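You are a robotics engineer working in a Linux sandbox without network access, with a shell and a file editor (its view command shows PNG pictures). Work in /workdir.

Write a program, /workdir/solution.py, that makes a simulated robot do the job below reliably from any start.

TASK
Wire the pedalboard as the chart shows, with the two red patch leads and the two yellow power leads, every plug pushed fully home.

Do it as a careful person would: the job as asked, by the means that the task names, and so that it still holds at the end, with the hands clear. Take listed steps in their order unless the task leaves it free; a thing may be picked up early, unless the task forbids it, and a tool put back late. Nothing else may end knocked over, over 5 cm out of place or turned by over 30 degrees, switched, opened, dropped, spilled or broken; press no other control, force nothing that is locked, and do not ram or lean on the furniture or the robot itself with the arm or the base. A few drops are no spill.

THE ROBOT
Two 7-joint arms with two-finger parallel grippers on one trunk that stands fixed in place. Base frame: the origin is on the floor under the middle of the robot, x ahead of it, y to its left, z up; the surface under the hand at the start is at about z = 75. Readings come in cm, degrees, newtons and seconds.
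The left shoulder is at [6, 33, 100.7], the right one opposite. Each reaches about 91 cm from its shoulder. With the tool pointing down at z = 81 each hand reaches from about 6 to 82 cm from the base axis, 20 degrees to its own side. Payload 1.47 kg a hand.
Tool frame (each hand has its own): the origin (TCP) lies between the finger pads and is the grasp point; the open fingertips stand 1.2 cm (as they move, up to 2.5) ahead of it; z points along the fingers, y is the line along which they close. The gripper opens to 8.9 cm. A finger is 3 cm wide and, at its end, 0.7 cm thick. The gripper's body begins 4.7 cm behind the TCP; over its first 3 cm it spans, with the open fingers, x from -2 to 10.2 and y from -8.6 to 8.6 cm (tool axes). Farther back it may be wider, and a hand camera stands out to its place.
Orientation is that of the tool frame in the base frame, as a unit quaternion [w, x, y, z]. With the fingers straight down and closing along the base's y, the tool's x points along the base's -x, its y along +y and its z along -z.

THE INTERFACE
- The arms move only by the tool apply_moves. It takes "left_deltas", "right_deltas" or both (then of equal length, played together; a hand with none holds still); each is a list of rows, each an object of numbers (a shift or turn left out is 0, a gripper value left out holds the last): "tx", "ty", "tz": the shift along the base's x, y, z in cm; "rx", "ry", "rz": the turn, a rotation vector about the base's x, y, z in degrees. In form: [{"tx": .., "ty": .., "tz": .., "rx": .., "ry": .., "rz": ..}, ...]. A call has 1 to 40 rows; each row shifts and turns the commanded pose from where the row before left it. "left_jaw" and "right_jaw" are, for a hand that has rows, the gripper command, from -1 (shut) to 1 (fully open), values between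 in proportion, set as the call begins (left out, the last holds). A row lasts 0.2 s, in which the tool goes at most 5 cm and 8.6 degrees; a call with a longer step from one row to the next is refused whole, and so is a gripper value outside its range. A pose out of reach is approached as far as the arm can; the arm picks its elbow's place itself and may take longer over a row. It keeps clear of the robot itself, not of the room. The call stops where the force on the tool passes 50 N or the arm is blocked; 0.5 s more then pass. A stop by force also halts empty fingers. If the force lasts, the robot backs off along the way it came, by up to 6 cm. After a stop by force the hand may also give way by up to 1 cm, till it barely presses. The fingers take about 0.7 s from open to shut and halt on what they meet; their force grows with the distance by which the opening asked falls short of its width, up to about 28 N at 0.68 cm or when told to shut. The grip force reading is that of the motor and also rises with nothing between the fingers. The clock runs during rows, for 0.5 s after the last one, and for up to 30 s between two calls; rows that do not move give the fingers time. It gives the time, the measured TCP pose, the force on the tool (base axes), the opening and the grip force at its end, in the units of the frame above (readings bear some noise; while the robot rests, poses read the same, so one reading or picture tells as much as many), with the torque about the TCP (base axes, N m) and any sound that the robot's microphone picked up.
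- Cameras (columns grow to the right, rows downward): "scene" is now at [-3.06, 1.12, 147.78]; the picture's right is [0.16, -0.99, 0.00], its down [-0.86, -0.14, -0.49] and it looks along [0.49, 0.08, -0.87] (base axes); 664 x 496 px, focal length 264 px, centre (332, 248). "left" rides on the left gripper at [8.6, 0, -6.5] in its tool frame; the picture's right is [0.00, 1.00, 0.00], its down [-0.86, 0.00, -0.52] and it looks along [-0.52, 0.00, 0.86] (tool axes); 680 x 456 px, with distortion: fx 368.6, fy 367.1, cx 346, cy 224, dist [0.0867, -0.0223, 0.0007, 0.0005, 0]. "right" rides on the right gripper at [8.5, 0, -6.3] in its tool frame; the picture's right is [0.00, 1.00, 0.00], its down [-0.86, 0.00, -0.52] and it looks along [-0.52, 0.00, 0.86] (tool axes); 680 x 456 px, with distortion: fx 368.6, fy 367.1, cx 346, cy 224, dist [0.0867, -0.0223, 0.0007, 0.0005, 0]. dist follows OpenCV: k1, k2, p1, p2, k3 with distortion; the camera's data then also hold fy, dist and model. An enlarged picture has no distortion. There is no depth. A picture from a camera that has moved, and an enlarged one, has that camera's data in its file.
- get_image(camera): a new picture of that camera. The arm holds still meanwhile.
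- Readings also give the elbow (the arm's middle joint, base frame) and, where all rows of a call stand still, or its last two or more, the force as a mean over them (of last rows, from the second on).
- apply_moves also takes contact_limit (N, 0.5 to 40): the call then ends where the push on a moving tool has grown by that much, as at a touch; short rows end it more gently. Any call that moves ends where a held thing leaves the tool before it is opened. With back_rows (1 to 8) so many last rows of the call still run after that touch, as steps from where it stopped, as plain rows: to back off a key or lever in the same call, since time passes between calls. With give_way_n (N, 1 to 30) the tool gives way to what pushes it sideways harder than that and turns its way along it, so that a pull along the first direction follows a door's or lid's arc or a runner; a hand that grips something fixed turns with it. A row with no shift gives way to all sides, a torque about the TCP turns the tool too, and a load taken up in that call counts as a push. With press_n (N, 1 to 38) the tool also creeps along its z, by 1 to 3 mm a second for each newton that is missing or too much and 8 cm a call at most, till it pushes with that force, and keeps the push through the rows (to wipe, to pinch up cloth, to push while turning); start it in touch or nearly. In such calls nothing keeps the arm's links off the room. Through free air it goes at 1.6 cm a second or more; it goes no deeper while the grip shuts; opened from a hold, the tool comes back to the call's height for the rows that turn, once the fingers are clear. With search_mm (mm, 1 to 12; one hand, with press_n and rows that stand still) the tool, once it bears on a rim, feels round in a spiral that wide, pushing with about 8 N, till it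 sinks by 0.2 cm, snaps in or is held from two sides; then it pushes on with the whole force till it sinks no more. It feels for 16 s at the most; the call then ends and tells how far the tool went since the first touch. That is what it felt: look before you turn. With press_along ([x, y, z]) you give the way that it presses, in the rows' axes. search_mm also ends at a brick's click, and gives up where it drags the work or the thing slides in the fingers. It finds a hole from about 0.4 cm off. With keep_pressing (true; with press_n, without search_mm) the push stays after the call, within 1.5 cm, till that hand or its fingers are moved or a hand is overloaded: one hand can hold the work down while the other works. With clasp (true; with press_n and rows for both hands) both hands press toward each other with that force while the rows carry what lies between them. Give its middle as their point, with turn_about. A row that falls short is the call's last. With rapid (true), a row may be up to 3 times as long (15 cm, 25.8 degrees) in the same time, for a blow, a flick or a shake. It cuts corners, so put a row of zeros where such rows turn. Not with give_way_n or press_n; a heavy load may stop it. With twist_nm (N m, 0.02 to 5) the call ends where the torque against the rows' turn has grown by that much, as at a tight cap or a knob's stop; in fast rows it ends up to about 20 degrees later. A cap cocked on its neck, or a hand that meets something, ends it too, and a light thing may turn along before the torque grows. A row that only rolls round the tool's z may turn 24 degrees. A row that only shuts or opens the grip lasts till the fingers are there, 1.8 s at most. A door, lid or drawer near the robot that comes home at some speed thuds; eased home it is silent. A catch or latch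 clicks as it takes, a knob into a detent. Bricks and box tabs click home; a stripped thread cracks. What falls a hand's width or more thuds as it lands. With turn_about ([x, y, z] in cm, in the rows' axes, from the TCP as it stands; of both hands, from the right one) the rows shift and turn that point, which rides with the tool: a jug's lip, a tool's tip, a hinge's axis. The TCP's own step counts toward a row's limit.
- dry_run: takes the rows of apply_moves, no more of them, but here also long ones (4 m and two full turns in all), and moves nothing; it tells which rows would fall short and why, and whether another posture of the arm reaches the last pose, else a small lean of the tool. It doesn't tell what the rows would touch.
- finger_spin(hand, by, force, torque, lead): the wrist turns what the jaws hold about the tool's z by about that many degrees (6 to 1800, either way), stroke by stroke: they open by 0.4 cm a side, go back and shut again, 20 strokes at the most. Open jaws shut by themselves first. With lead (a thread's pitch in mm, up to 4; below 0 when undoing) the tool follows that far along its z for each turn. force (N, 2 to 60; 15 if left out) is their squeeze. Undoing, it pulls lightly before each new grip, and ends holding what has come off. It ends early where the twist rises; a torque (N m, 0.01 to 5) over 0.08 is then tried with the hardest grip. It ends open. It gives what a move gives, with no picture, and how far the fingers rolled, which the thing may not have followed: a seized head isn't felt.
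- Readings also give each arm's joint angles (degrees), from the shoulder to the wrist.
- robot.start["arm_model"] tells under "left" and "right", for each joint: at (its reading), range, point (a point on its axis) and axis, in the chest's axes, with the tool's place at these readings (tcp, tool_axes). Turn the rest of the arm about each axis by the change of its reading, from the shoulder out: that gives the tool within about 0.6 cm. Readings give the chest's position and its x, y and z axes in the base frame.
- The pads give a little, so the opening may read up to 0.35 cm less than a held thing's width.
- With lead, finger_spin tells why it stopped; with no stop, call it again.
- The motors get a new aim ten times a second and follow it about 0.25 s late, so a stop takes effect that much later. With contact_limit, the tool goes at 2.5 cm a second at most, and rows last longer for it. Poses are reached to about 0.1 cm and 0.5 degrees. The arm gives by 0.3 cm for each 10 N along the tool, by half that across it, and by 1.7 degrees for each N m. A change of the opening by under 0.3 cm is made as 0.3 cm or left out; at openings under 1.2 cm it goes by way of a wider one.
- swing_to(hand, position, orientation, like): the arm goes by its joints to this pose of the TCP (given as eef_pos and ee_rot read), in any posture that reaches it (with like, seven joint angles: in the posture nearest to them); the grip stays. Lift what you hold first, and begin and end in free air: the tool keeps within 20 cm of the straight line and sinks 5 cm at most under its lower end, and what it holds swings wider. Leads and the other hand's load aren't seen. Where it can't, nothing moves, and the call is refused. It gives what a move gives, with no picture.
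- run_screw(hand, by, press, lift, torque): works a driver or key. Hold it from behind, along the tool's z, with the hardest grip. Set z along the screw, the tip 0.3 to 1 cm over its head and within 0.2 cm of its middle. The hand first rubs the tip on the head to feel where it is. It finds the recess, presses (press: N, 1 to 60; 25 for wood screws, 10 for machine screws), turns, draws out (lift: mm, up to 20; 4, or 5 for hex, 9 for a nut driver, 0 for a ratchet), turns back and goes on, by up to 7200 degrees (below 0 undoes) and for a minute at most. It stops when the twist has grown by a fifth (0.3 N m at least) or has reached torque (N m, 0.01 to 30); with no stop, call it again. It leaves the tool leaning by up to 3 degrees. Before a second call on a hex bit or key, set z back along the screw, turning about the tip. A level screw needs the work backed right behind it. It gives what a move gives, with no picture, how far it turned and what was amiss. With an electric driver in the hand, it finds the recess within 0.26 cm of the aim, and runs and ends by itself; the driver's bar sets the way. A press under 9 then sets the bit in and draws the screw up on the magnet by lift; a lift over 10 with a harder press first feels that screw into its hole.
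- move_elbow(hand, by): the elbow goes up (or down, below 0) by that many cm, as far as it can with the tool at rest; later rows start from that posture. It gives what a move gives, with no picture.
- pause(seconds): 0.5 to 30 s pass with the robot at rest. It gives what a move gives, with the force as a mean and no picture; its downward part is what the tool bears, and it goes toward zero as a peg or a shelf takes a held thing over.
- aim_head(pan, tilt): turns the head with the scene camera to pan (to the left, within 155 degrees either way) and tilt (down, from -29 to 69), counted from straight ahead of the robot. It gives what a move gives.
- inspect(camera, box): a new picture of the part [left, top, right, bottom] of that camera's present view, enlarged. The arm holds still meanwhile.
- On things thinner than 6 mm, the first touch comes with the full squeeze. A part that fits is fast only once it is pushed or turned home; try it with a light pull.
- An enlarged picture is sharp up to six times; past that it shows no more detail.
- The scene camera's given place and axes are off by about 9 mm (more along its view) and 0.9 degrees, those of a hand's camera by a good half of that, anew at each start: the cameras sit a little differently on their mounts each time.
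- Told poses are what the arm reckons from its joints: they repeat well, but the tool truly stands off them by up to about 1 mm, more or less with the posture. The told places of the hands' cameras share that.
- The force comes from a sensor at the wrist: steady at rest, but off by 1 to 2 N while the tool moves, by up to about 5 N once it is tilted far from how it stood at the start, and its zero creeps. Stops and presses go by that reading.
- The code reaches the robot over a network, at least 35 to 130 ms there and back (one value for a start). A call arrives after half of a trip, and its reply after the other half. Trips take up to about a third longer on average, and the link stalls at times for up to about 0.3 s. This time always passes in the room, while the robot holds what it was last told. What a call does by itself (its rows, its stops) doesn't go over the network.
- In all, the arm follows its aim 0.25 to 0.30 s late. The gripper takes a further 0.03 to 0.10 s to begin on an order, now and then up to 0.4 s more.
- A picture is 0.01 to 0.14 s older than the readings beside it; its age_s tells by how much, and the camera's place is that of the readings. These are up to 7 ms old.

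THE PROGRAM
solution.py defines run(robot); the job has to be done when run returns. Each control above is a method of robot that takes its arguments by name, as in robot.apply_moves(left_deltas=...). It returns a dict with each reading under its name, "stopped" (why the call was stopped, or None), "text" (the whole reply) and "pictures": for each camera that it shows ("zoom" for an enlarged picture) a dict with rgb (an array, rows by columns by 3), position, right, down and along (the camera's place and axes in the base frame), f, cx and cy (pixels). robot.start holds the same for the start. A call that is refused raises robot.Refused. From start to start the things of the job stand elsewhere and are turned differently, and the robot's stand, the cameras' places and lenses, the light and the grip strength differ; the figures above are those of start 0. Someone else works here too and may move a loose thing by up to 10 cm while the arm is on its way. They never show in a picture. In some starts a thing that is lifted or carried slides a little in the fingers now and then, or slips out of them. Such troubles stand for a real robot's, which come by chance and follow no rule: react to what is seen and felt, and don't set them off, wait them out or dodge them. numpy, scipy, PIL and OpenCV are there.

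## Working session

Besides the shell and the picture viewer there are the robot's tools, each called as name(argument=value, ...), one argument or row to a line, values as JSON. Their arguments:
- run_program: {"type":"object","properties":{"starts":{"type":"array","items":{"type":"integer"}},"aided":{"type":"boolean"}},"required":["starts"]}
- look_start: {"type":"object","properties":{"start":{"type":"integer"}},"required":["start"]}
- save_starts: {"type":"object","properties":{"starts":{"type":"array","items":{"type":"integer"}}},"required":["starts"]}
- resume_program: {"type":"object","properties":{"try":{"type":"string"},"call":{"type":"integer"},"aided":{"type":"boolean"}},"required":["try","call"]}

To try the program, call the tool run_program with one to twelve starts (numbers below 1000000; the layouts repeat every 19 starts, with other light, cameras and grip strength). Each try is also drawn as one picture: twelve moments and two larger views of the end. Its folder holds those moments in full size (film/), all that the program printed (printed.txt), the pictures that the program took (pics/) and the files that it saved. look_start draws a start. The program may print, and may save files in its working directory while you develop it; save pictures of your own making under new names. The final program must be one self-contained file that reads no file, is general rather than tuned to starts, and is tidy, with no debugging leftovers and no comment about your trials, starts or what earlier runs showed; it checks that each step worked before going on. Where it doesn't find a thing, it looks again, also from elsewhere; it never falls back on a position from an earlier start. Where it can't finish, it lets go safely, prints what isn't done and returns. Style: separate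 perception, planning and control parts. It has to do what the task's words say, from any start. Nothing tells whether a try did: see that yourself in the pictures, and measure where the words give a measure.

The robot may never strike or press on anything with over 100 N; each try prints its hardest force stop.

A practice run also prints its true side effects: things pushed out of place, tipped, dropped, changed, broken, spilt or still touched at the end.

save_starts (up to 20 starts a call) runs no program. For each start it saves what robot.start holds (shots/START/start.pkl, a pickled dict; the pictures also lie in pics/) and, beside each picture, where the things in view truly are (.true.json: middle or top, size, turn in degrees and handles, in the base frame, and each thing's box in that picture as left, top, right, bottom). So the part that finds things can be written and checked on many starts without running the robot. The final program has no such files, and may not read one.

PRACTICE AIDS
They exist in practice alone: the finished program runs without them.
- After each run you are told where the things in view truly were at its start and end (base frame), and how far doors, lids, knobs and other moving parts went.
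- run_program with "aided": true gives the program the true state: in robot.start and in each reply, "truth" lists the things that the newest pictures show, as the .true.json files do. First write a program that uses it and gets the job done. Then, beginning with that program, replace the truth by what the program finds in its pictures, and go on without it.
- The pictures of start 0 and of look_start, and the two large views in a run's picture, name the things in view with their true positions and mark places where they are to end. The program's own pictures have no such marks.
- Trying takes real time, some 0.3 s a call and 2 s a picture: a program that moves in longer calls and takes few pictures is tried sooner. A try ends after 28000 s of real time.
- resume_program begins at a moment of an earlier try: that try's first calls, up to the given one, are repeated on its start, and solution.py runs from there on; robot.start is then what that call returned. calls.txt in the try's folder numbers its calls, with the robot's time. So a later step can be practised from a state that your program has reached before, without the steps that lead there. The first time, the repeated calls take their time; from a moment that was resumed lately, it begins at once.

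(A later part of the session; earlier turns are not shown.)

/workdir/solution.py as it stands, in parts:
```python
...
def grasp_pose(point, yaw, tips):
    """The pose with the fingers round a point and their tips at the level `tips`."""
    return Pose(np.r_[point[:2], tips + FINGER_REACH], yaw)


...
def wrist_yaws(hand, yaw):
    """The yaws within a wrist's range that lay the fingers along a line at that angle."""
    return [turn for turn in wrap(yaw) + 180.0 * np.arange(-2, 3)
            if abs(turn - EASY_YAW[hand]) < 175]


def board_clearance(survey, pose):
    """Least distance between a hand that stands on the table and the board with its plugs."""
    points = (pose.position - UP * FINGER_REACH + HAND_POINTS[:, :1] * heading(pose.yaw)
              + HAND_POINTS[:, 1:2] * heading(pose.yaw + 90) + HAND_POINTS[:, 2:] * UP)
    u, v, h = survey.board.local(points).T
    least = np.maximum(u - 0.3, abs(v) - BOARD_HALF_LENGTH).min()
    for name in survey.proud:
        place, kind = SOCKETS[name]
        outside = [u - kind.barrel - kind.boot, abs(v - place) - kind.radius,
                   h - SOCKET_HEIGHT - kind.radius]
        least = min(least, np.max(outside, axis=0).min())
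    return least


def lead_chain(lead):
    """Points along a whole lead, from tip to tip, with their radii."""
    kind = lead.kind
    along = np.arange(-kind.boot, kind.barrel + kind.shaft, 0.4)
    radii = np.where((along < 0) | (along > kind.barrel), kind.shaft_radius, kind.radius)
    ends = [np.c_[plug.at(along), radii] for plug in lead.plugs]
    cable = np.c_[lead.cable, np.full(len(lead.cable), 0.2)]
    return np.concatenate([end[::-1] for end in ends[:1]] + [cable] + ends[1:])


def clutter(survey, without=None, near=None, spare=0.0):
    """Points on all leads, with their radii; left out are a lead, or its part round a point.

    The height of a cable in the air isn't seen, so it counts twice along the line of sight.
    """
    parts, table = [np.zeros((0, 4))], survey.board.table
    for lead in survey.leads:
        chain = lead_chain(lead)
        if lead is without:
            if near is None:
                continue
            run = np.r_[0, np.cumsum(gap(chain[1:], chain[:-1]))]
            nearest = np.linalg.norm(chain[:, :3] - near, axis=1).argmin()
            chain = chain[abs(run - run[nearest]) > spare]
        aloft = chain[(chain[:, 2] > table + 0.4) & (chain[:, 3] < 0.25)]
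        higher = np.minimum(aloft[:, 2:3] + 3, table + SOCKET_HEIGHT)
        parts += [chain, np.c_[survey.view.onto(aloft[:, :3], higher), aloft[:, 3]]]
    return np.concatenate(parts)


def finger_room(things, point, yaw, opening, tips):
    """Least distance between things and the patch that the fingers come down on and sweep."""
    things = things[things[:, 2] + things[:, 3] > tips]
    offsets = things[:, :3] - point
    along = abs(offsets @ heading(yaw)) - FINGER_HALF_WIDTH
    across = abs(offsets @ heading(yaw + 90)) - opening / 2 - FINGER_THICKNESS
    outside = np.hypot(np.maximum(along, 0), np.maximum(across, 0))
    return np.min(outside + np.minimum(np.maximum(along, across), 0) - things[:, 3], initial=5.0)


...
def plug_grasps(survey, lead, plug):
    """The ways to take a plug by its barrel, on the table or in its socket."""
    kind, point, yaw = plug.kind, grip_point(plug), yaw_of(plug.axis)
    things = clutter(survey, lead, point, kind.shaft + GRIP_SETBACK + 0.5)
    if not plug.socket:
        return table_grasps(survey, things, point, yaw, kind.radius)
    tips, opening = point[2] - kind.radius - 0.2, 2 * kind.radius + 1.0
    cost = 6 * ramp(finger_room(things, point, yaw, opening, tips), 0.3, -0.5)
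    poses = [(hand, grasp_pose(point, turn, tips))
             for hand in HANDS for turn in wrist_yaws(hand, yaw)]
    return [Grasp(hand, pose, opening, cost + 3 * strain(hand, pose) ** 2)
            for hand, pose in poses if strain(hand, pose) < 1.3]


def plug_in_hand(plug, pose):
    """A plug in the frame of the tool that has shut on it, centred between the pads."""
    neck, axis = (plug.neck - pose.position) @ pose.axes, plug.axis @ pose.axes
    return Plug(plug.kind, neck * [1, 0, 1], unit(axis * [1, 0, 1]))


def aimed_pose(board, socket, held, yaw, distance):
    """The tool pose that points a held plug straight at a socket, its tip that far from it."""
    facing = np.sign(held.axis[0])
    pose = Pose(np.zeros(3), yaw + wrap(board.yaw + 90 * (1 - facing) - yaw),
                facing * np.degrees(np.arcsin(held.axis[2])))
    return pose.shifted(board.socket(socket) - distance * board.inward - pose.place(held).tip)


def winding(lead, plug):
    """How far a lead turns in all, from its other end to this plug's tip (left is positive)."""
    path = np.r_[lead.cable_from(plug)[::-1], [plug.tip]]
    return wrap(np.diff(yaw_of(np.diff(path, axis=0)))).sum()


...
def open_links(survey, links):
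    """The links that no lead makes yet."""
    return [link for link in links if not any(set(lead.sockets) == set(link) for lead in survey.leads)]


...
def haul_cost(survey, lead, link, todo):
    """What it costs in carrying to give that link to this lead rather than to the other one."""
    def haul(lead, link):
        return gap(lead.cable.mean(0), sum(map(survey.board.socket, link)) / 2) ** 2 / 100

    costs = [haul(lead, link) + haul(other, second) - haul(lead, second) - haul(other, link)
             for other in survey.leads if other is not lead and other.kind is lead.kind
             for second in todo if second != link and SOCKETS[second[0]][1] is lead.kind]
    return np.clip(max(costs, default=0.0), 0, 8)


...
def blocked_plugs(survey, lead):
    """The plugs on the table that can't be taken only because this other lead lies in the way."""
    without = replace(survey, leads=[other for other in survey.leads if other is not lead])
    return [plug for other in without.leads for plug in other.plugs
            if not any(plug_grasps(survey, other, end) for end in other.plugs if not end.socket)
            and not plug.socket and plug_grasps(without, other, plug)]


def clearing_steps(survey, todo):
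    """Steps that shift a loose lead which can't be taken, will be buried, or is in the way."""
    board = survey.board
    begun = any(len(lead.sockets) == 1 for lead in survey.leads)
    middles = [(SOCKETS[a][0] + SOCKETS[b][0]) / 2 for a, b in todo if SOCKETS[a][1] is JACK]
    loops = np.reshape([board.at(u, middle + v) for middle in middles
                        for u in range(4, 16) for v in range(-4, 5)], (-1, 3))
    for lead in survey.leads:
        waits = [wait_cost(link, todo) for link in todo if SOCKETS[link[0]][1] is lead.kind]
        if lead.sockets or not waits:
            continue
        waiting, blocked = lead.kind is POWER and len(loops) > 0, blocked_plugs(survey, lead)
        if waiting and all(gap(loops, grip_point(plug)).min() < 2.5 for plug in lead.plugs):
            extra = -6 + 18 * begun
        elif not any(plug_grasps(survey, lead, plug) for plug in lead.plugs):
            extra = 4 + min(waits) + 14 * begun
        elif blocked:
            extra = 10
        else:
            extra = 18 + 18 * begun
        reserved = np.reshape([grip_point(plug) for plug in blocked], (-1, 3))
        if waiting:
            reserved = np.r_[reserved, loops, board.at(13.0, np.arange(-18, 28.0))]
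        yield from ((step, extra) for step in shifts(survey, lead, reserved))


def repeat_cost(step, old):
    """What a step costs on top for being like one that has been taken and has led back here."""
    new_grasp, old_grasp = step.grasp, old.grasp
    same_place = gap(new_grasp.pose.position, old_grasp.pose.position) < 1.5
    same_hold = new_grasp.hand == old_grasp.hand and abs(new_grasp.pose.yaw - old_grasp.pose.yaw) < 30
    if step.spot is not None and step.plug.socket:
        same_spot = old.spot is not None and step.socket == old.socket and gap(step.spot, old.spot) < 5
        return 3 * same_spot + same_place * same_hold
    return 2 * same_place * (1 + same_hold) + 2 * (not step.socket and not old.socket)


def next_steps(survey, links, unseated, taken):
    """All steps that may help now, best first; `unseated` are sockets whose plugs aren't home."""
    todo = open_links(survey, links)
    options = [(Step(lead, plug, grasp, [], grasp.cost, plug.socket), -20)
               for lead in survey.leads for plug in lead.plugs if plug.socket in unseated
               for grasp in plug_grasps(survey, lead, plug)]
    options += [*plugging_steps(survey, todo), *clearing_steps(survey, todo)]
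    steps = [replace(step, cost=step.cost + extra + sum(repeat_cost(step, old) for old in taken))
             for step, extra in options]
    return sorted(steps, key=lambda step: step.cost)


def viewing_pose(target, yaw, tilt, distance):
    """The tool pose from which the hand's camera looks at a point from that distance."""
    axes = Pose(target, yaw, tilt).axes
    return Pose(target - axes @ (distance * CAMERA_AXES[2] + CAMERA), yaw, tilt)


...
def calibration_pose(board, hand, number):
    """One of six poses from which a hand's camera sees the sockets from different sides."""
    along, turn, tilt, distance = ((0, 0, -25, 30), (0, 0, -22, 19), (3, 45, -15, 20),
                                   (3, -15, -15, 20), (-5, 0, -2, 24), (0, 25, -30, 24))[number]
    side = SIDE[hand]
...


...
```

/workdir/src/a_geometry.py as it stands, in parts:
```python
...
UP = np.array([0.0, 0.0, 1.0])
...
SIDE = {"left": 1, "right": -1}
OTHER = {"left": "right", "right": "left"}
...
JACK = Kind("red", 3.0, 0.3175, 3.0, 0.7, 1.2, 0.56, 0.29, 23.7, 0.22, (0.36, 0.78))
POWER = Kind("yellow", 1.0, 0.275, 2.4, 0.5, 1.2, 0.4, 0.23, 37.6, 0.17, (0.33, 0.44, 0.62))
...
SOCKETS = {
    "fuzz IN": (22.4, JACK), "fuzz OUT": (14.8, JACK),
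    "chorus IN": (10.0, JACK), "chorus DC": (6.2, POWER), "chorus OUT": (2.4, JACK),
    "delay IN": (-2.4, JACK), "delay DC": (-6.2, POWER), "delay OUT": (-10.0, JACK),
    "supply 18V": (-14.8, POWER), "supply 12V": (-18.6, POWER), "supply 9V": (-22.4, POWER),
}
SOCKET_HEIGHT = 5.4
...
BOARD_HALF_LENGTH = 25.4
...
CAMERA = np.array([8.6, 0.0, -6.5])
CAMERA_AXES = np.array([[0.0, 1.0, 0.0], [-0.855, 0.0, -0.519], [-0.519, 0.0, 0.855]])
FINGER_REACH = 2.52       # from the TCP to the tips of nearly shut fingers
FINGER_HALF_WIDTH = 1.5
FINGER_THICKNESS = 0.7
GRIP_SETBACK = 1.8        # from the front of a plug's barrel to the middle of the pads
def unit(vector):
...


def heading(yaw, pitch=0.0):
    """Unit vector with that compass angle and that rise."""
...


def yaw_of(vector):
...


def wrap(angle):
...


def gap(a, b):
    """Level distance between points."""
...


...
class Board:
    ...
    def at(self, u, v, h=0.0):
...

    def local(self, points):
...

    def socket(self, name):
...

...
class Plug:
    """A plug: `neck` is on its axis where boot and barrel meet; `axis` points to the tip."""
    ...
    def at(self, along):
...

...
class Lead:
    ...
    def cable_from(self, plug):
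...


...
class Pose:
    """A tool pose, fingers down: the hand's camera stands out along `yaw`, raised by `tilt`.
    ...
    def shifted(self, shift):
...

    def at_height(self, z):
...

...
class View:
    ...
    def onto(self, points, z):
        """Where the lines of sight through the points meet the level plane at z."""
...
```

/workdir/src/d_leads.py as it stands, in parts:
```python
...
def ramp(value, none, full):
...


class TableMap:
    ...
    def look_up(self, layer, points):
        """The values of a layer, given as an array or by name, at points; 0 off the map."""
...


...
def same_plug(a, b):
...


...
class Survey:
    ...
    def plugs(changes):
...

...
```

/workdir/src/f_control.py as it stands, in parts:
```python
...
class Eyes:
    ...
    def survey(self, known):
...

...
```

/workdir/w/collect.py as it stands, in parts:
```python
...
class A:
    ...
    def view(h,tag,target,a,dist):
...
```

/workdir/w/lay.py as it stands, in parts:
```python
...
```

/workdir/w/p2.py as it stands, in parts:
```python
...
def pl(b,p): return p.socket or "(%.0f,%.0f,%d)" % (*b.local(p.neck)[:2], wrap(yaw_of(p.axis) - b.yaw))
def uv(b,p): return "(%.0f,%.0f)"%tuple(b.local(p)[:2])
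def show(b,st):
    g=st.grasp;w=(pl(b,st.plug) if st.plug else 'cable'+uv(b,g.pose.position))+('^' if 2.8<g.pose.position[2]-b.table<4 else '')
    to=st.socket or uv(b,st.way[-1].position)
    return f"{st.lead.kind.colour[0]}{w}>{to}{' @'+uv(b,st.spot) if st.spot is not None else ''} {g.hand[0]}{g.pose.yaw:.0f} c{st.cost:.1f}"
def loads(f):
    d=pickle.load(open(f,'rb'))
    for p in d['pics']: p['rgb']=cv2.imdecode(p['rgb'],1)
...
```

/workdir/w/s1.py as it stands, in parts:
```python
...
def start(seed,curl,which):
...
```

View /workdir/w/t.png

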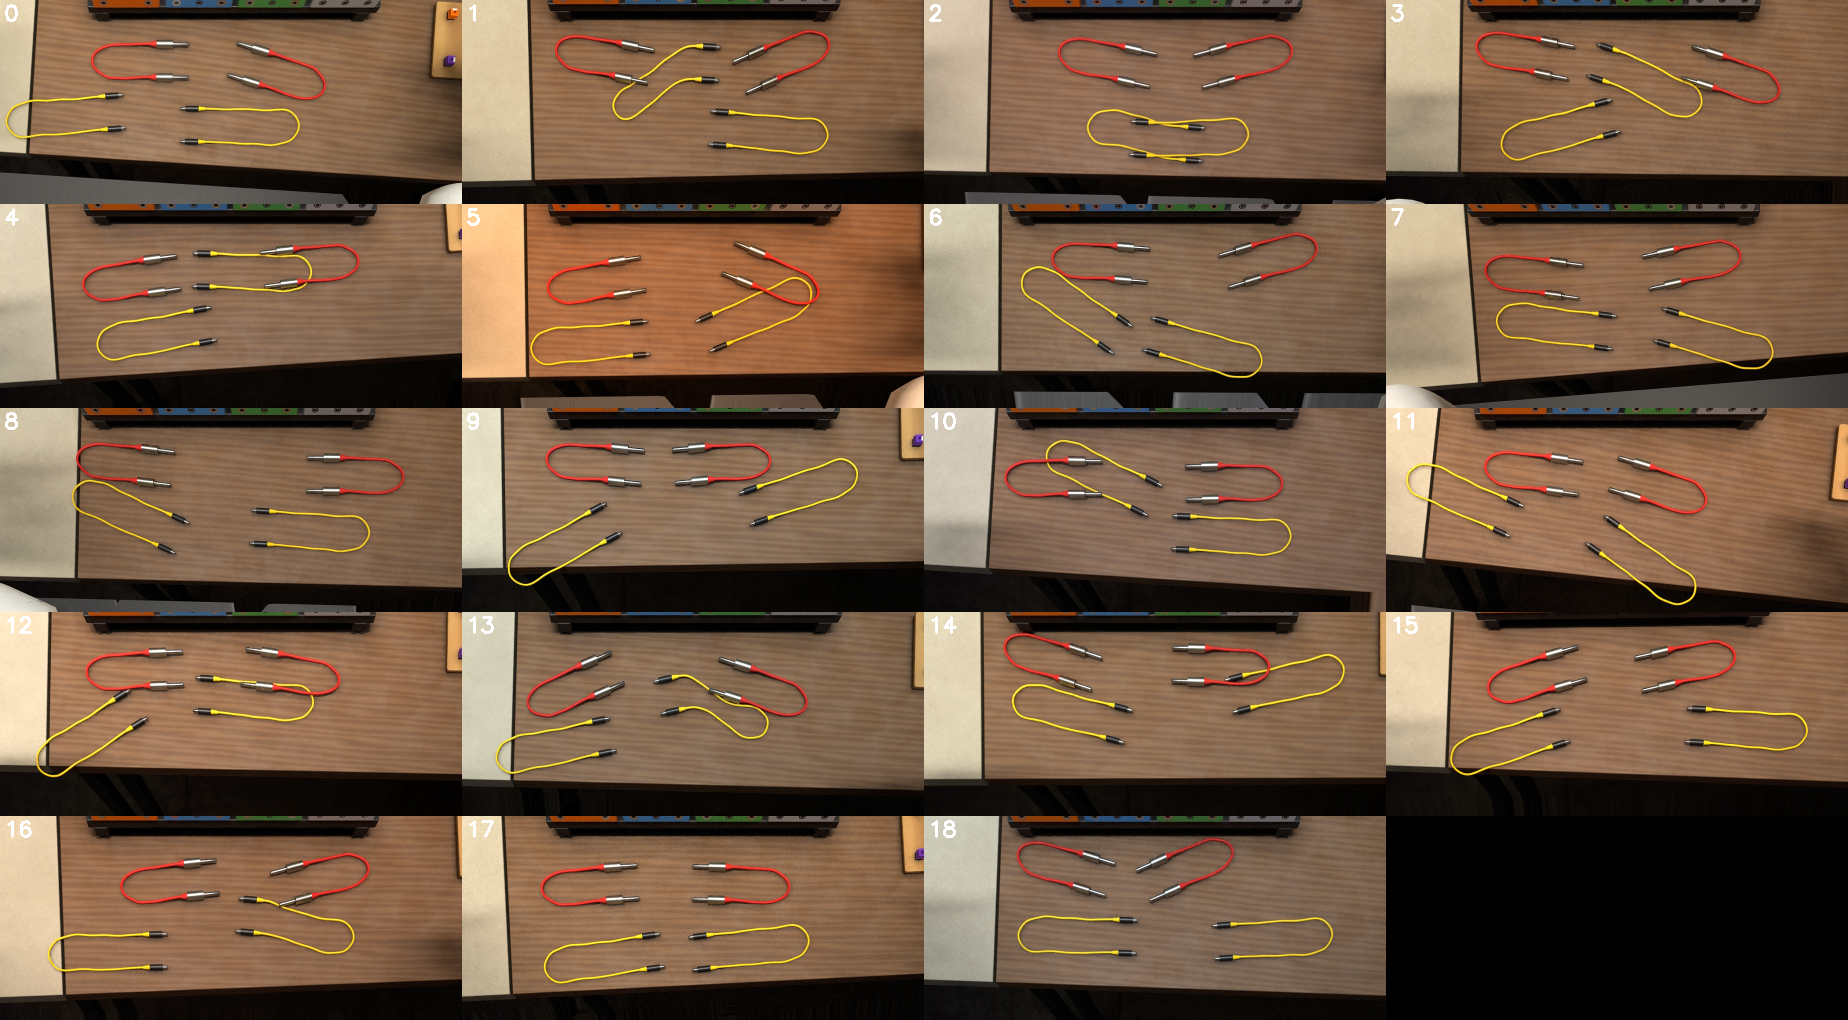

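```bash
cd /workdir && rm -rf w/src_018 && cp -r src w/src_018 && cat > src/e_plan.py <<'EOF'
# ======================================================================================
# Planning: which plug next, with which hand, and by which way
#
# The cables are springy and the plugs roll. A short red lead is wired one end after the other.
# A long yellow one would whip about, so it is drawn out and then held by both its plugs.
# ======================================================================================

SHOULDERS = {hand: np.array([6.0, 33.0 * SIDE[hand], 100.7]) for hand in HANDS}
EASY_YAW = {hand: -40.0 * SIDE[hand] for hand in HANDS}      # the middle of a wrist's range
PARKED = {hand: Pose(np.array([30.0, 48.0 * SIDE[hand], 108.0]), -70.0 * SIDE[hand])
          for hand in HANDS}
PARKED_JOINTS = [15.0, -47.0, -29.0, 130.0, -21.0, 92.0, -77.0]      # with the elbow drawn back
HOVER_HEIGHT = 13.5       # of the TCP: the fingertips pass over the knobs
CARRY_HEIGHT = 18.0       # of the TCP: a held lead's cable passes over the others
LOW_TIPS = 0.1            # height of the fingertips in a grasp on the table
HIGH_TIPS = 0.45          # the same where they have to shut above a cable
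STAND_OFF = 3.0           # between a plug's tip and its socket before it goes in
TRAIL = 28.0              # how far behind the carrying hand a long lead's far plug is dragged

# Points on the hand, with the fingers nearly shut: toward the camera, across, above the tips.
HAND_POINTS = np.array(
    [(x, side * y, h)
     for h, depth, y in ((0, 1.5, 2.1), (3, 1.6, 3.3), (5, 2.0, 4.3), (7.2, 2.0, 4.7))
     for x in (-depth, 0, depth) for side in (-1, -0.5, 0, 0.5, 1)]
    + [(x, y, 7.4) for x in (4, 6, 8, 10.3) for y in (-2.6, 0, 2.6)])


@dataclass
class Grasp:
    """A hand's pose on a lead's plug or, without one, on its cable; and the fingers' opening."""
    lead: Lead
    plug: Plug
    hand: str
    pose: Pose
    opening: float
    cost: float


@dataclass
class Step:
    """Take hold of a lead, carry it along `way`, and put each hand's plug into its socket.

    Without sockets the way ends on the table; without a way the plug is only pushed on in its
    socket. `spot` is where the way is to leave the lead's other plug.
    """
    grasp: Grasp
    way: list
    cost: float
    sockets: dict = None
    spot: np.ndarray = None


# ---- poses ----

def hover_pose(board, pose, height=HOVER_HEIGHT):
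    return pose.at_height(board.table + height)


def grasp_pose(point, yaw, tips):
    """The pose with the fingers round a point and their tips at the level `tips`."""
    return Pose(np.r_[point[:2], tips + FINGER_REACH], yaw)


def grip_point(plug):
    return plug.at(plug.kind.barrel - GRIP_SETBACK)


def plug_in_hand(plug, pose):
    """A plug in the frame of the tool that has shut on it, centred between the pads."""
    neck, axis = (plug.neck - pose.position) @ pose.axes, plug.axis @ pose.axes
    return Plug(plug.kind, neck * [1, 0, 1], unit(axis * [1, 0, 1]))


def aimed_pose(board, hand, held, socket, distance=STAND_OFF):
    """The tool pose that points a held plug straight at a socket, its tip that far from it.

    At a far socket the hand leans toward its shoulder, which only rolls the plug.
    """
    facing, hole = np.sign(held.axis[0]), board.socket(socket)
    yaw = EASY_YAW[hand] + wrap(board.yaw + 90 * (1 - facing) - EASY_YAW[hand])
    lean = -25.0 * facing * SIDE[hand] * ramp(gap(hole, SHOULDERS[hand]), 65, 75)
    pose = Pose(np.zeros(3), yaw, facing * np.degrees(np.arcsin(held.axis[2])), lean)
    return pose.shifted(hole - distance * board.inward - pose.place(held).tip)


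def viewing_pose(target, yaw, tilt, distance):
    """The tool pose from which the hand's camera looks at a point from that distance."""
    axes = Pose(target, yaw, tilt).axes
    return Pose(target - axes @ (distance * CAMERA_AXES[2] + CAMERA), yaw, tilt)


def watching_pose(board, hand, socket):
    """The pose from which a hand sees a socket and the plug before it from the side."""
    side = SIDE[hand]
    pose = Pose(board.at(18.0, SOCKETS[socket][0] + 28.5 * side, SOCKET_HEIGHT + 19.0),
                board.yaw + 90 * side, -20.0)
    return pose.shifted(-pose.axes @ CAMERA)


def calibration_pose(board, hand, number):
    """One of six poses from which a hand's camera sees the sockets from different sides."""
    along, turn, tilt, distance = ((0, 0, -25, 30), (0, 0, -22, 19), (3, 45, -15, 20),
                                   (3, -15, -15, 20), (-5, 0, -2, 24), (0, 25, -30, 24))[number]
    side = SIDE[hand]
    middle = np.clip(10 * side - board.y / 2, -16, 16)
    return viewing_pose(board.at(0, middle + along * side, SOCKET_HEIGHT),
                        board.yaw + (turn - 180) * side, tilt, distance)


def way_between(board, start, goal):
    """Back from the board, up, across and down again."""
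    back = start.shifted(-board.inward * max(0.0, 5.5 - board.local(start.position)[0]))
    return [back] + [hover_pose(board, pose, CARRY_HEIGHT) for pose in (back, goal)] + [goal]


# ---- what an arm can reach, and where the fingers have room ----

def reach_strain(hand, places):
    """How hard places are to reach with the fingers down: 0 at ease, 1 at about the limit."""
    distance = gap(places, SHOULDERS[hand])
    furthest = np.interp(places[..., 2], (85, 105, 120), (71, 64, 52))
    return np.maximum(np.maximum((distance - furthest + 14) / 14, (32 - distance) / 10), 0)


def strain(hand, pose):
    """How awkward a pose is for an arm and its wrist, on the same scale."""
    below_wrist = pose.position - 25.0 * pose.axes[:, 2] * [1, 1, 0]
    return max(reach_strain(hand, below_wrist), (abs(pose.yaw - EASY_YAW[hand]) - 110) / 55)


def wrist_yaws(hand, yaw):
    """The yaws within a wrist's range that lay the fingers along a line at that angle."""
    return [turn for turn in wrap(yaw) + 180.0 * np.arange(-2, 3)
            if abs(turn - EASY_YAW[hand]) < 175]


def board_clearance(survey, pose):
    """Least distance between a hand that stands on the table and the board with its plugs."""
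    points = (pose.position - UP * FINGER_REACH + HAND_POINTS[:, :1] * heading(pose.yaw)
              + HAND_POINTS[:, 1:2] * heading(pose.yaw + 90) + HAND_POINTS[:, 2:] * UP)
    u, v, h = survey.board.local(points).T
    least = np.maximum(u - 0.3, abs(v) - BOARD_HALF_LENGTH).min()
    for name in survey.proud:
        place, kind = SOCKETS[name]
        outside = [u - kind.barrel - kind.boot, abs(v - place) - kind.radius,
                   h - SOCKET_HEIGHT - kind.radius]
        least = min(least, np.max(outside, axis=0).min())
    return least


def lead_chain(lead):
    """Points along a whole lead, from tip to tip, with their radii."""
    kind = lead.kind
    along = np.arange(-kind.boot, kind.barrel + kind.shaft, 0.4)
    radii = np.where((along < 0) | (along > kind.barrel), kind.shaft_radius, kind.radius)
    ends = [np.c_[plug.at(along), radii] for plug in lead.plugs]
    cable = np.c_[lead.cable, np.full(len(lead.cable), kind.cable_radius)]
    return np.concatenate([end[::-1] for end in ends[:1]] + [cable] + ends[1:])


def clutter(survey, without=None, near=None, spare=0.0):
    """Points on all leads, with their radii; left out are a lead, or its part round a point.

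    The height of a cable in the air isn't seen, so it counts twice along the line of sight.
    """
    parts, table = [np.zeros((0, 4))], survey.board.table
    for lead in survey.leads:
        chain = lead_chain(lead)
        if lead is without:
            if near is None:
                continue
            run = np.r_[0, np.cumsum(gap(chain[1:], chain[:-1]))]
            nearest = np.linalg.norm(chain[:, :3] - near, axis=1).argmin()
            chain = chain[abs(run - run[nearest]) > spare]
        aloft = chain[(chain[:, 2] > table + 0.4) & (chain[:, 3] < 0.25)]
        higher = np.minimum(aloft[:, 2:3] + 3, table + SOCKET_HEIGHT)
        parts += [chain, np.c_[survey.view.onto(aloft[:, :3], higher), aloft[:, 3]]]
    return np.concatenate(parts)


def loose_plugs(survey, without):
    """The middles of the plugs that lie on the table, but for those of one lead."""
    return np.reshape([grip_point(plug) for lead in survey.leads if lead is not without
                       for plug in lead.plugs if not plug.socket], (-1, 3))


def nearest_gap(places, things):
    return np.min(gap(places[..., None, :], things), axis=-1, initial=9.0)


def finger_room(things, point, yaw, opening, tips):
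    """Least distance between things and the patch that the fingers come down on and sweep."""
    things = things[things[:, 2] + things[:, 3] > tips]
    offsets = things[:, :3] - point
    along = abs(offsets @ heading(yaw)) - FINGER_HALF_WIDTH
    across = abs(offsets @ heading(yaw + 90)) - opening / 2 - FINGER_THICKNESS
    outside = np.hypot(np.maximum(along, 0), np.maximum(across, 0))
    return np.min(outside + np.minimum(np.maximum(along, across), 0) - things[:, 3], initial=5.0)


def ground_cost(survey, things, places):
    """What it costs to have a plug lie at each of these places: 0 in the clear."""
    u, v, _ = survey.board.local(places).T
    room, brink = nearest_gap(places, things), survey.table.look_up(survey.table.inland, places)
    return (8 * ramp(room, 5.0, 1.5) + ramp(room, 9.0, 5.0) + 8 * ramp(brink, 5.0, 2.0)
            + ramp(u, 13, 9) + 12 * ramp(u, 8, 4) + 12 * ramp(abs(v), 27, 33))


def open_ground(survey, things):
    """Places before the board, and the cost of having a plug at each."""
    places = survey.board.at(*(grid.ravel() for grid in np.mgrid[10:25.0, -26:26.0]))
    return places, ground_cost(survey, things, places)


# ---- grasps ----

def table_grasps(survey, lead, plug, point, yaw):
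    """The ways to put the fingers round a plug or a cable that lies on the table along `yaw`.

    In a tight place a finger comes down close beside it, and may roll a neighbour aside a little.
    """
    radius = lead.kind.radius if plug else 0.25
    things = clutter(survey, lead, point, lead.kind.shaft + GRIP_SETBACK + 0.5 if plug else 2.4)
    things, fits = things[gap(things, point) < 5], []
    heights = (LOW_TIPS, min(HIGH_TIPS, radius - 0.11)) if plug else (LOW_TIPS,)
    for height, left, right in itertools.product(heights, (0.7, 0.4, 0.15), (0.7, 0.4, 0.15)):
        middle = point + (left - right) / 2 * heading(yaw + 90)
        tips, opening = survey.board.table + height, 2 * radius + left + right
        room = finger_room(things, middle, yaw, opening, tips)
        cost = (2 * ramp(room, 1.0, 0.2) + 6 * ramp(room, 0.2, -0.2) + 2 * (height > LOW_TIPS)
                + ramp(np.array([left, right]), 0.7, 0.15) ** 2 @ (1.5, 1.5))
        fits += [(cost, middle, tips, opening)] * bool(room > -0.2)
    if not fits:
        return []
    cost, middle, tips, opening = min(fits, key=lambda fit: fit[0])
    grasps = []
    for hand in HANDS:
        for turn in wrist_yaws(hand, yaw):
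            pose = grasp_pose(middle, turn, tips)
            margin, effort = board_clearance(survey, pose), strain(hand, pose)
            if margin > 0.4 and effort < 1.3:
                extra = 2 * ramp(margin, 1.5, 0.4) + 3 * effort ** 2
                grasps.append(Grasp(lead, plug, hand, pose, opening, cost + extra))
    return grasps


def plug_grasps(survey, lead, plug):
    """The ways to take a plug by its barrel, on the table or in its socket."""
    kind, point, yaw = plug.kind, grip_point(plug), yaw_of(plug.axis)
    if not plug.socket:
        return table_grasps(survey, lead, plug, point, yaw)
    things = clutter(survey, lead, point, kind.shaft + GRIP_SETBACK + 0.5)
    tips, opening = point[2] - kind.radius - 0.2, 2 * kind.radius + 1.0
    cost = 6 * ramp(finger_room(things, point, yaw, opening, tips), 0.3, -0.5)
    poses = [(hand, grasp_pose(point, turn, tips))
             for hand in HANDS for turn in wrist_yaws(hand, yaw)]
    return [Grasp(lead, plug, hand, pose, opening, cost + 3 * strain(hand, pose) ** 2)
            for hand, pose in poses if strain(hand, pose) < 1.3]


def cable_grasps(survey, lead, plug):
    """The ways to take a lead by its cable, just behind a plug."""
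    cable = lead.cable_from(plug)
    return [grasp for index in range(3, min(len(cable) - 2, 12), 2)
            for grasp in table_grasps(survey, lead, None, cable[index],
                                      yaw_of(cable[index - 2] - cable[index + 2]))]


def backward_cost(grasp):
    """A plug is best held with its tip toward the hand's camera."""
    return 3.0 * (grasp.plug.axis @ heading(grasp.pose.yaw) < 0)


def start_pose(board, grasp):
    """Where a hand's way begins: on the table, or before the socket that it has drawn a plug from."""
    way_out = bool(grasp.plug.socket) * (STAND_OFF + grasp.plug.kind.shaft)
    return grasp.pose.shifted(-way_out * board.inward)


# ---- steps that wire a lead ----

def winding(lead, plug):
    """How far a lead turns in all, from its other end to this plug's tip (left is positive)."""
    path = np.r_[lead.cable_from(plug)[::-1], [plug.tip]]
    return wrap(np.diff(yaw_of(np.diff(path, axis=0)))).sum()


def aimings(survey, lead, plug, socket):
    """The grasps that can bring a plug before a socket, each with the pose there and a cost."""
    for grasp in plug_grasps(survey, lead, plug):
        aimed = aimed_pose(survey.board, grasp.hand, plug_in_hand(plug, grasp.pose), socket)
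        effort = strain(grasp.hand, aimed.shifted(survey.board.inward * (STAND_OFF + 2)))
        if effort < 1.3:
            yield grasp, aimed, (grasp.cost + backward_cost(grasp) + 3 * effort ** 2
                                 + 0.1 * abs(aimed.lean) + gap(plug.neck, aimed.position) / 15)


def finishes(survey, lead, plug, socket):
    """The ways to put in the loose plug of a lead whose other end is in."""
    for grasp, aimed, cost in aimings(survey, lead, plug, socket):
        twisted = abs(winding(lead, plug) + aimed.yaw - grasp.pose.yaw) > 360
        way = way_between(survey.board, grasp.pose, aimed)
        yield Step(grasp, way, cost + 3 * twisted, {grasp.hand: socket})


def landing_cost(survey, lead, socket, curl):
    """How bad the place is that a short lead's free plug swings to when the other one goes in.

    `curl` is the side to which the cable then bends away from the socket.
    """
    board, things, place = survey.board, clutter(survey, lead), SOCKETS[socket][0]
    rests = [board.at(12.4 + u, place + 13.6 * curl + v) for u in (-1, 0, 1) for v in (-1, 0, 1)]
    room = np.array([[finger_room(things, rest, board.yaw + 72 * curl, 2.4, board.table + tips)
                      for tips in (LOW_TIPS, HIGH_TIPS)] for rest in rests])
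    return ramp(room, 0.4, -0.6).mean(0) @ (6, 12)


def layings(survey, lead, plug, socket, mate):
    """The ways to begin a short lead: hang it up, let its free plug down aside, and plug it in."""
    board, turning, costs = survey.board, winding(lead, plug), {}
    for curl in (1, -1):
        crossed = curl * (SOCKETS[mate][0] - SOCKETS[socket][0]) < 0
        costs[curl] = (landing_cost(survey, lead, socket, curl) + 2.5 * crossed
                       + 12 * ramp(curl * turning, 0, -120))
    for (grasp, aimed, cost), curl in itertools.product(aimings(survey, lead, plug, socket), costs):
        spot = board.at(12.0, SOCKETS[socket][0] + 19 * curl)
        top = replace(aimed, position=spot + 9.0 * board.inward + 32.5 * UP)
        way = [hover_pose(board, start_pose(board, grasp), 24.0), top, top.shifted(-4 * UP),
               aimed.shifted(3 * UP), aimed]
        yield Step(grasp, way, cost + costs[curl] + 3 * strain(grasp.hand, top) ** 2,
                   {grasp.hand: socket}, spot)


def drawing_out(survey, lead, hand, start, far, tried=()):
    """How a hand can draw a long lead out till its far plug lies clear for the other hand.

    `far` is where that plug lies now, and `tried` are places where it was no good. Gives the
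    way from `start`, the spot that the plug is dragged to, and the cost.
    """
    board, side, loose = survey.board, SIDE[hand], loose_plugs(survey, lead)
    u, v = (grid.ravel() for grid in np.mgrid[8:27:2.0, -50:51:2.0])
    ends, spots, brush = board.at(u, v, CARRY_HEIGHT), np.tile(far, (len(u), 1)), np.zeros(len(u))
    for share in np.linspace(0.0, 1.0, 14):
        pull = (start.position + share * (ends - start.position) - spots) * [1, 1, 0]
        drag = np.maximum(np.linalg.norm(pull, axis=1) - TRAIL, 0)
        spots = spots + drag[:, None] * unit(pull)
        brush = np.maximum(brush, (drag > 0.5) * ramp(nearest_gap(spots, loose), 4.0, 1.5))
    costs = (ground_cost(survey, clutter(survey, lead), spots) + 0.08 * gap(spots, far) + 5 * brush
             + 0.6 * (TRAIL - gap(spots, ends))
             + 10 * ramp(side * (v - board.local(spots)[:, 1]), 24, 16)
             + 3 * reach_strain(hand, ends) ** 2 + 3 * reach_strain(OTHER[hand], spots) ** 2
             + 8 * ramp(nearest_gap(spots, np.reshape(tried, (-1, 3))), 7.0, 3.0))
    best = costs.argmin()
    lifted = replace(hover_pose(board, start, CARRY_HEIGHT), tilt=0.0, lean=0.0)
    return [lifted, Pose(ends[best], board.yaw + 60 * side)], spots[best], costs[best]


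def two_handed(survey, lead, plug, link):
    """The ways to begin a long lead by this plug, for both hands to wire it together."""
    board, sockets = survey.board, dict(zip(HANDS, sorted(link, key=lambda name: -SOCKETS[name][0])))
    ends = [other for other in lead.plugs if other is not plug]
    far = grip_point(ends[0]) if ends else lead.cable_from(plug)[-1]
    slack = lead.kind.cable - span(link)
    loop = board.at(*np.meshgrid(np.arange(4, 9 + slack / 2),
                                 np.arange(SOCKETS[sockets["right"]][0], SOCKETS[sockets["left"]][0])))
    buried = ramp(nearest_gap(loose_plugs(survey, lead), loop.reshape(-1, 3)), 3.0, 1.0).sum()
    for grasp in plug_grasps(survey, lead, plug):
        if not backward_cost(grasp):
            way, spot, cost = drawing_out(survey, lead, grasp.hand, start_pose(board, grasp), far,
                                          [] if ends else [far])
            cost += 4 * ramp(SIDE[grasp.hand] * winding(lead, plug), 0, 120)      # left twisted
            cost += 3 * any(end.axis @ (way[-1].position - far) > 0 for end in ends)      # flipped
            yield Step(grasp, way, grasp.cost + cost + 5 * buried, sockets, spot)


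def far_end(survey, step, spot, others):
    """The lead and the plug seen at about `spot` that aren't of the `others`; else a bare lead."""
    kind = step.grasp.lead.kind
    strangers = [plug for lead in others for plug in lead.plugs]
    seen = [(gap(grip_point(plug), spot) + 8 * (len(lead.plugs) - 1), lead, plug)
            for lead in survey.leads if lead.kind is kind and not lead.sockets
            for plug in lead.plugs if not any(same_plug(plug, other) for other in strangers)]
    distance, lead, plug = min(seen, key=lambda entry: entry[0], default=(np.inf, None, None))
    return (lead, plug) if distance < 18 else (None, None)


def second_grasps(survey, lead, plug, hand, partner):
    """A hand's grasps on a plug that keep well to its side of the other hand's pose, best first."""
    def cost(grasp):
        return grasp.cost + backward_cost(grasp)

    board = survey.board
    apart = SIDE[hand] * (board.local(plug.neck) - board.local(partner.position))[1]
    return sorted((grasp for grasp in plug_grasps(survey, lead, plug)
                   if grasp.hand == hand and apart > 14 + backward_cost(grasp) * 2.5), key=cost)


def span(link):
    return abs(SOCKETS[link[0]][0] - SOCKETS[link[1]][0])


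def open_links(survey, links):
    """The links that no lead makes yet."""
    return [link for link in links
            if not any(set(lead.sockets) == set(link) for lead in survey.leads)]


def wait_cost(link, todo):
    """Short links come first, so that the long leads come to lie on top; above all the red."""
    return sum(16.0 if SOCKETS[other[0]][1] is JACK else 3.0
               for other in todo if span(other) < span(link) - 1)


def haul_cost(survey, lead, link, todo):
    """What it costs in carrying to give that link to this lead rather than to the other one."""
    def haul(lead, link):
        return gap(lead.cable.mean(0), sum(map(survey.board.socket, link)) / 2) ** 2 / 100

    costs = [haul(lead, link) + haul(other, second) - haul(lead, second) - haul(other, link)
             for other in survey.leads if other is not lead and other.kind is lead.kind
             for second in todo if second != link and SOCKETS[second[0]][1] is lead.kind]
    return np.clip(max(costs, default=0.0), 0, 8)


def wiring_steps(survey, todo):
    """Steps that finish a lead, begin one, or begin a begun one anew, each with an extra cost."""
    begun = any(len(lead.sockets) == 1 for lead in survey.leads)
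    for lead, link in itertools.product(survey.leads, todo):
        if (SOCKETS[link[0]][1] is not lead.kind or len(lead.sockets) == 2
                or any(name in survey.proud and name not in lead.sockets for name in link)):
            continue
        choice = wait_cost(link, todo) + haul_cost(survey, lead, link, todo)
        for plug in lead.plugs:
            extra = choice + (9 if plug.socket else 25 * begun)
            if lead.sockets and not plug.socket:
                extra, steps = 0, [step for socket, mate in (link, link[::-1]) if mate in lead.sockets
                                   for step in finishes(survey, lead, plug, socket)]
            elif lead.kind is POWER:
                steps = two_handed(survey, lead, plug, link)
            else:
                steps = [*layings(survey, lead, plug, *link), *layings(survey, lead, plug, *link[::-1])]
            yield from ((step, extra) for step in steps)


# ---- steps that clear the way ----

def shifts(survey, lead, reserved):
    """The ways to lift an end of a loose lead to where it lies clear, also of `reserved` points."""
    for plug in lead.plugs:
        origin = grip_point(plug)
        behind = clutter(survey, lead, origin, lead.kind.cable / 2)[:, :3]
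        places, costs = open_ground(survey, np.r_[behind, reserved])
        moves, length = (places - origin) * [1, 1, 0], gap(places, origin)
        costs += 0.25 * length + 20 * ramp(length, 4, 2) + 0.15 * np.maximum(-moves @ plug.axis, 0)
        for grasp in plug_grasps(survey, lead, plug) or cable_grasps(survey, lead, plug):
            end = grasp.pose.shifted(moves[costs.argmin()])
            if board_clearance(survey, end) > 1:
                drop = 0.15 if grasp.plug else 0.6
                way = [grasp.pose.shifted(7 * UP), end.shifted(7 * UP), end.shifted(drop * UP)]
                yield Step(grasp, way, costs.min() + grasp.cost + 5 * (grasp.plug is None)
                           + 3 * strain(grasp.hand, end) ** 2)


def blocked_plugs(survey, lead):
    """The plugs on the table that can't be taken only because this other lead lies in the way."""
    without = replace(survey, leads=[other for other in survey.leads if other is not lead])
    return [plug for other in without.leads for plug in other.plugs
            if not any(plug_grasps(survey, other, end) for end in other.plugs if not end.socket)
            and not plug.socket and plug_grasps(without, other, plug)]


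def clearing_steps(survey, todo):
    """Steps that shift a loose lead which can't be taken, will be buried, or is in the way."""
    board = survey.board
    begun = any(len(lead.sockets) == 1 for lead in survey.leads)
    middles = [(SOCKETS[a][0] + SOCKETS[b][0]) / 2 for a, b in todo if SOCKETS[a][1] is JACK]
    loops = np.reshape([board.at(u, middle + v) for middle in middles
                        for u in range(4, 16) for v in range(-4, 5)], (-1, 3))
    for lead in survey.leads:
        waits = [wait_cost(link, todo) for link in todo if SOCKETS[link[0]][1] is lead.kind]
        if lead.sockets or not waits:
            continue
        waiting, blocked = lead.kind is POWER and len(loops) > 0, blocked_plugs(survey, lead)
        if waiting and all(nearest_gap(grip_point(plug), loops) < 2.5 for plug in lead.plugs):
            extra = -6 + 18 * begun
        elif not any(plug_grasps(survey, lead, plug) for plug in lead.plugs):
            extra = 4 + min(waits) + 14 * begun
        elif blocked:
            extra = 10
        else:
            extra = 22 + 14 * begun
        reserved = np.reshape([grip_point(plug) for plug in blocked], (-1, 3))
        if waiting:
            reserved = np.r_[reserved, loops, board.at(13.0, np.arange(-18, 28.0))]
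        yield from ((step, extra) for step in shifts(survey, lead, reserved))


def resting_way(survey, lead, pose):
    """The way on which a hand lays the plug that it holds on clear table close by."""
    places, costs = open_ground(survey, clutter(survey, lead))
    place = places[(costs + 0.4 * gap(places, pose.position)).argmin()]
    return way_between(survey.board, pose, grasp_pose(place, pose.yaw, survey.board.table + 0.4))


# ---- the choice ----

def repeat_cost(step, old):
    """What a step costs on top for being like one that has been taken and has led back here."""
    new_pose, old_pose = step.grasp.pose, old.grasp.pose
    same_place = gap(new_pose.position, old_pose.position) < 1.5
    same_hold = step.grasp.hand == old.grasp.hand and abs(new_pose.yaw - old_pose.yaw) < 30
    if step.spot is not None and step.grasp.plug.socket:
        return 3 * (old.spot is not None and gap(step.spot, old.spot) < 5) + same_place * same_hold
    return 2 * same_place * (1 + same_hold) + 2 * (not step.sockets and not old.sockets)


def next_steps(survey, links, unseated, taken):
    """All steps that may help now, best first; `unseated` are sockets whose plugs aren't home."""
    todo = open_links(survey, links)
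    options = [(Step(grasp, [], grasp.cost, {grasp.hand: plug.socket}), -20)
               for lead in survey.leads for plug in lead.plugs if plug.socket in unseated
               for grasp in plug_grasps(survey, lead, plug)]
    options += [*wiring_steps(survey, todo), *clearing_steps(survey, todo)]
    steps = [replace(step, cost=step.cost + extra + sum(repeat_cost(step, old) for old in taken))
             for step, extra in options]
    return sorted(steps, key=lambda step: step.cost)


EOF
python3 - <<'EOF'
p='/workdir/w/p2.py';s=open(p).read()
a=s.index('def show(');b=s.index('def loads(')
s=s[:a]+'''def show(b,st):
    g=st.grasp;w=(pl(b,g.plug) if g.plug else 'cable'+uv(b,g.pose.position))+('^' if 2.8<g.pose.position[2]-b.table<4 else '')
    to='+'.join(st.sockets.values()) if st.sockets else uv(b,st.way[-1].position)
    if st.sockets and len(st.sockets)==2: to=to[:5]+uv(b,st.way[-1].position)
    return f"{g.lead.kind.colour[0]}{w}>{to}{' @'+uv(b,st.spot) if st.spot is not None else ''} {g.hand[0]}{g.pose.yaw:.0f}/{g.opening:.1f} c{st.cost:.1f}"
'''+s[b:]
open(p,'w').write(s)
EOF
cat > w/after_reds.sh <<'EOF'
#!/bin/bash
# survey files of the first survey with both reds in
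for d in "$@"; do n=$(grep "^SURVEY" $d/log.txt | grep "fuzz OUT-chorus IN" | grep "chorus OUT-delay IN" | head -1 | awk '{printf "%02d",$2}'); [ -n "$n" ] && echo $d/sv$n.pkl; done
EOF
chmod +x w/after_reds.sh; python3 w/p2.py $(w/after_reds.sh runs/01[678]*) runs/018_start97/sv07.pkl runs/018_start102/sv07.pkl runs/018_start103/sv08.pkl runs/018_start96/sv12.pkl runs/018_start100/sv{06,09,14}.pkl | cut -c5-220
```

```text
start76/sv05.pkl 1.5 0.2 y(16,6,91)>delay(8,-20) @(21,5) r95/2.4 c0.5 | y(15,23,-102)>delay(8,48) @(19,22) l-99/2.4 c3.5 | y(15,23,-102)>choru(8,48) @(19,22) l-99/2.4 c3.6
start77/sv07.pkl 1.5 0.2 y(16,-7,88)>delay(20,-38) @(22,-10) r87/2.4 c0.4 | y(22,-6,89)>delay(14,22) @(16,-6) l88/2.4 c4.3 | y(22,-6,89)>delay(20,-38) @(17,-10) r88/2.4 c4.6
start78/sv05.pkl 1.5 0.2 y(19,-6,-96)^>delay(10,36) @(19,10) l-95/2.4 c8.3 | y(25,-6,-96)^>delay(8,-48) @(16,-21) r-96/2.4 c9.4 | y(18,1,88)^>choru(16,-46) @(20,-18) r90/2.4 c9.8
start79/sv06.pkl 1.5 0.1 y(21,2,-78)>delay(26,-32) @(18,-5) r-78/2.4 c8.2 | y(21,2,-78)>delay(18,34) @(15,6) l-78/2.4 c9.4 | ycable(13,-8)>(18,-13) l-130/1.9 c13.2
start84/sv05.pkl 1.5 0.2 y(21,13,-115)>choru(10,-32) @(14,-4) r-114/2.4 c10.0 | ycable(17,-14)>(13,-12) l-72/1.9 c11.3 | ycable(18,-12)>(13,-10) l-76/1.9 c11.3
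start85/sv05.pkl 1.6 0.2 y(10,-12,112)>delay(8,-40) @(16,-13) r111/2.4 c0.2 | y(16,-14,112)>delay(20,-38) @(11,-12) r112/2.4 c5.1 | y(16,-14,112)>delay(26,16) @(12,-8) l112/2.4 c5.2
start93/sv05.pkl 1.4 0.2 y(18,-2,102)>delay(8,-32) @(21,-7) r100/2.4 c0.4 | y(18,9,-85)>delay(10,36) @(22,11) l-89/2.4 c3.3 | y(18,9,-85)>choru(10,36) @(22,11) l-89/2.4 c3.5
start94/sv05.pkl 1.4 0.2 y(16,-14,97)>delay(8,-38) @(22,-14) r99/2.4 c0.0 | y(15,6,-90)>choru(10,32) @(21,6) l-89/2.4 c3.6 | y(22,-14,96)>delay(8,14) @(16,-13) l99/2.4 c3.8
tart100/sv05.pkl 1.4 0.2 y(16,-4,116)>delay(8,-30) @(22,-6) r116/2.4 c0.0 | y(18,11,-87)>choru(10,38) @(22,13) l-89/2.4 c3.6 | y(21,-6,115)>delay(8,-34) @(15,-7) r115/2.4 c5.1
tart101/sv06.pkl 1.4 0.2 y(17,-2,75)>delay(8,-28) @(21,-3) r76/2.4 c0.5 | y(17,7,-132)>delay(10,36) @(21,10) l-132/2.4 c2.9 | y(17,7,-132)>choru(10,36) @(21,10) l-132/2.4 c3.4
tart102/sv05.pkl 1.5 0.2 y(18,-11,85)>delay(8,-36) @(21,-11) r80/2.4 c0.4 | y(22,-10,75)>delay(8,16) @(18,-10) l70/2.4 c3.0 | y(16,3,-98)>choru(12,30) @(22,4) l-103/2.4 c3.1
tart103/sv05.pkl 1.4 0.2 y(24,-8,125)>delay(10,-40) @(23,-15) r127/1.8 c4.2 | y(26,-8,115)>delay(10,-36) @(22,-11) r117/1.8 c8.2 | y(20,13,-105)>choru(8,-36) @(13,-8) r-104/2.4 c8.7
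tart104/sv05.pkl 1.6 0.2 y(10,-12,112)>delay(8,-40) @(16,-13) r112/2.4 c0.3 | y(16,-14,112)>delay(18,-38) @(11,-11) r112/2.4 c5.1 | y(16,-14,112)>delay(26,16) @(12,-8) l112/2.4 c5.3
tart105/sv15.pkl 1.5 0.2 y(17,-6,89)>delay(16,-34) @(22,-7) r94/2.4 c0.1 | y(23,-6,90)>delay(22,-38) @(18,-10) r95/2.4 c4.4 | y(23,-6,90)>delay(12,22) @(17,-6) l95/2.4 c4.6
tart106/sv05.pkl 1.5 0.2 y(17,-0,57)>delay(14,-24) @(22,3) r64/2.1 c1.6 | y(13,20,-117)>choru(8,48) @(18,22) l-111/2.4 c3.0 | y(13,20,-117)>delay(8,48) @(18,22) l-111/2.4 c3.3
start95/sv05.pkl 1.5 0.2 y(16,6,91)>delay(8,-20) @(21,5) r95/2.1 c0.9 | y(14,23,-93)>delay(8,50) @(17,23) l-90/2.1 c4.8 | y(14,23,-93)>choru(8,50) @(17,23) l-90/2.1 c4.9
start96/sv06.pkl 1.5 0.2 y(20,-6,105)>delay(12,-36) @(21,-9) r105/1.8 c3.7 | y(22,-6,89)>delay(22,22) @(20,-6) l88/1.8 c7.5 | y(22,-6,89)>delay(12,-36) @(19,-9) r88/1.8 c7.8
start97/sv06.pkl 1.6 0.2 y(19,-6,-95)^>delay(10,36) @(19,10) l-94/2.4 c8.4 | y(25,-6,-95)^>delay(8,-48) @(16,-21) r-95/2.4 c9.4 | y(18,1,88)^>choru(16,-46) @(20,-18) r90/2.4 c9.8
start99/sv07.pkl 1.4 0.2 y(16,7,-86)>delay(16,38) @(20,10) l-91/2.4 c3.1 | y(16,7,-86)>choru(16,38) @(20,10) l-91/2.4 c9.1 | ycable(18,-5)>(17,-9) l-66/1.9 c12.2
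start97/sv07.pkl 1.6 0.1 ycable(21,-1)>(16,0) l-113/1.9 c12.0 | ycable(21,-1)>(16,-1) l-108/1.9 c12.8 | ycable(24,-14)>(15,-14) l-76/1.6 c13.2
tart102/sv07.pkl 1.6 0.1 y(19,-11,90)>delay(8,-36) @(21,-11) r86/1.8 c3.9 | y(22,-10,75)>delay(8,16) @(19,-10) l70/1.8 c7.3 | y(22,-10,75)>delay(8,-36) @(19,-10) r70/1.8 c8.4
tart103/sv08.pkl 1.4 0.1 y(24,-8,126)>delay(10,-40) @(23,-15) r128/1.8 c4.1 | y(26,-8,115)>delay(10,-36) @(22,-11) r117/1.8 c7.8 | y(26,-8,115)>delay(8,20) @(22,-4) l117/1.8 c9.0
start96/sv12.pkl 1.5 0.1 y(20,-14,94)>choru(18,-38) @(23,-10) r93/2.4 c1.0 | y(23,-11,84)>choru(26,20) @(21,-8) l83/2.1 c4.6 | y(20,-14,94)>choru(22,20) @(23,-8) l93/2.4 c8.4
tart100/sv06.pkl 1.3 0.1 ychorus DC>choru(8,36) @(22,12) l-1/2.0 c13.8 | ychorus DC>choru(18,-48) @(22,-20) r-1/2.0 c15.8 | ychorus DC>delay(8,36) @(22,12) l-1/2.0 c20.0
tart100/sv09.pkl 1.5 0.1 y(25,-12,-129)>supply 9V l-130/2.4 c5.1 | ychorus DC>choru(8,-44) @(21,-19) r-1/2.0 c18.5 | ychorus DC>choru(12,30) @(19,3) l-1/2.0 c19.3
tart100/sv14.pkl 1.5 0.0 ydelay DC>delay(14,50) @(11,22) l-1/2.0 c16.4 | ydelay DC>delay(24,-50) @(13,-24) r-1/2.0 c17.4
```

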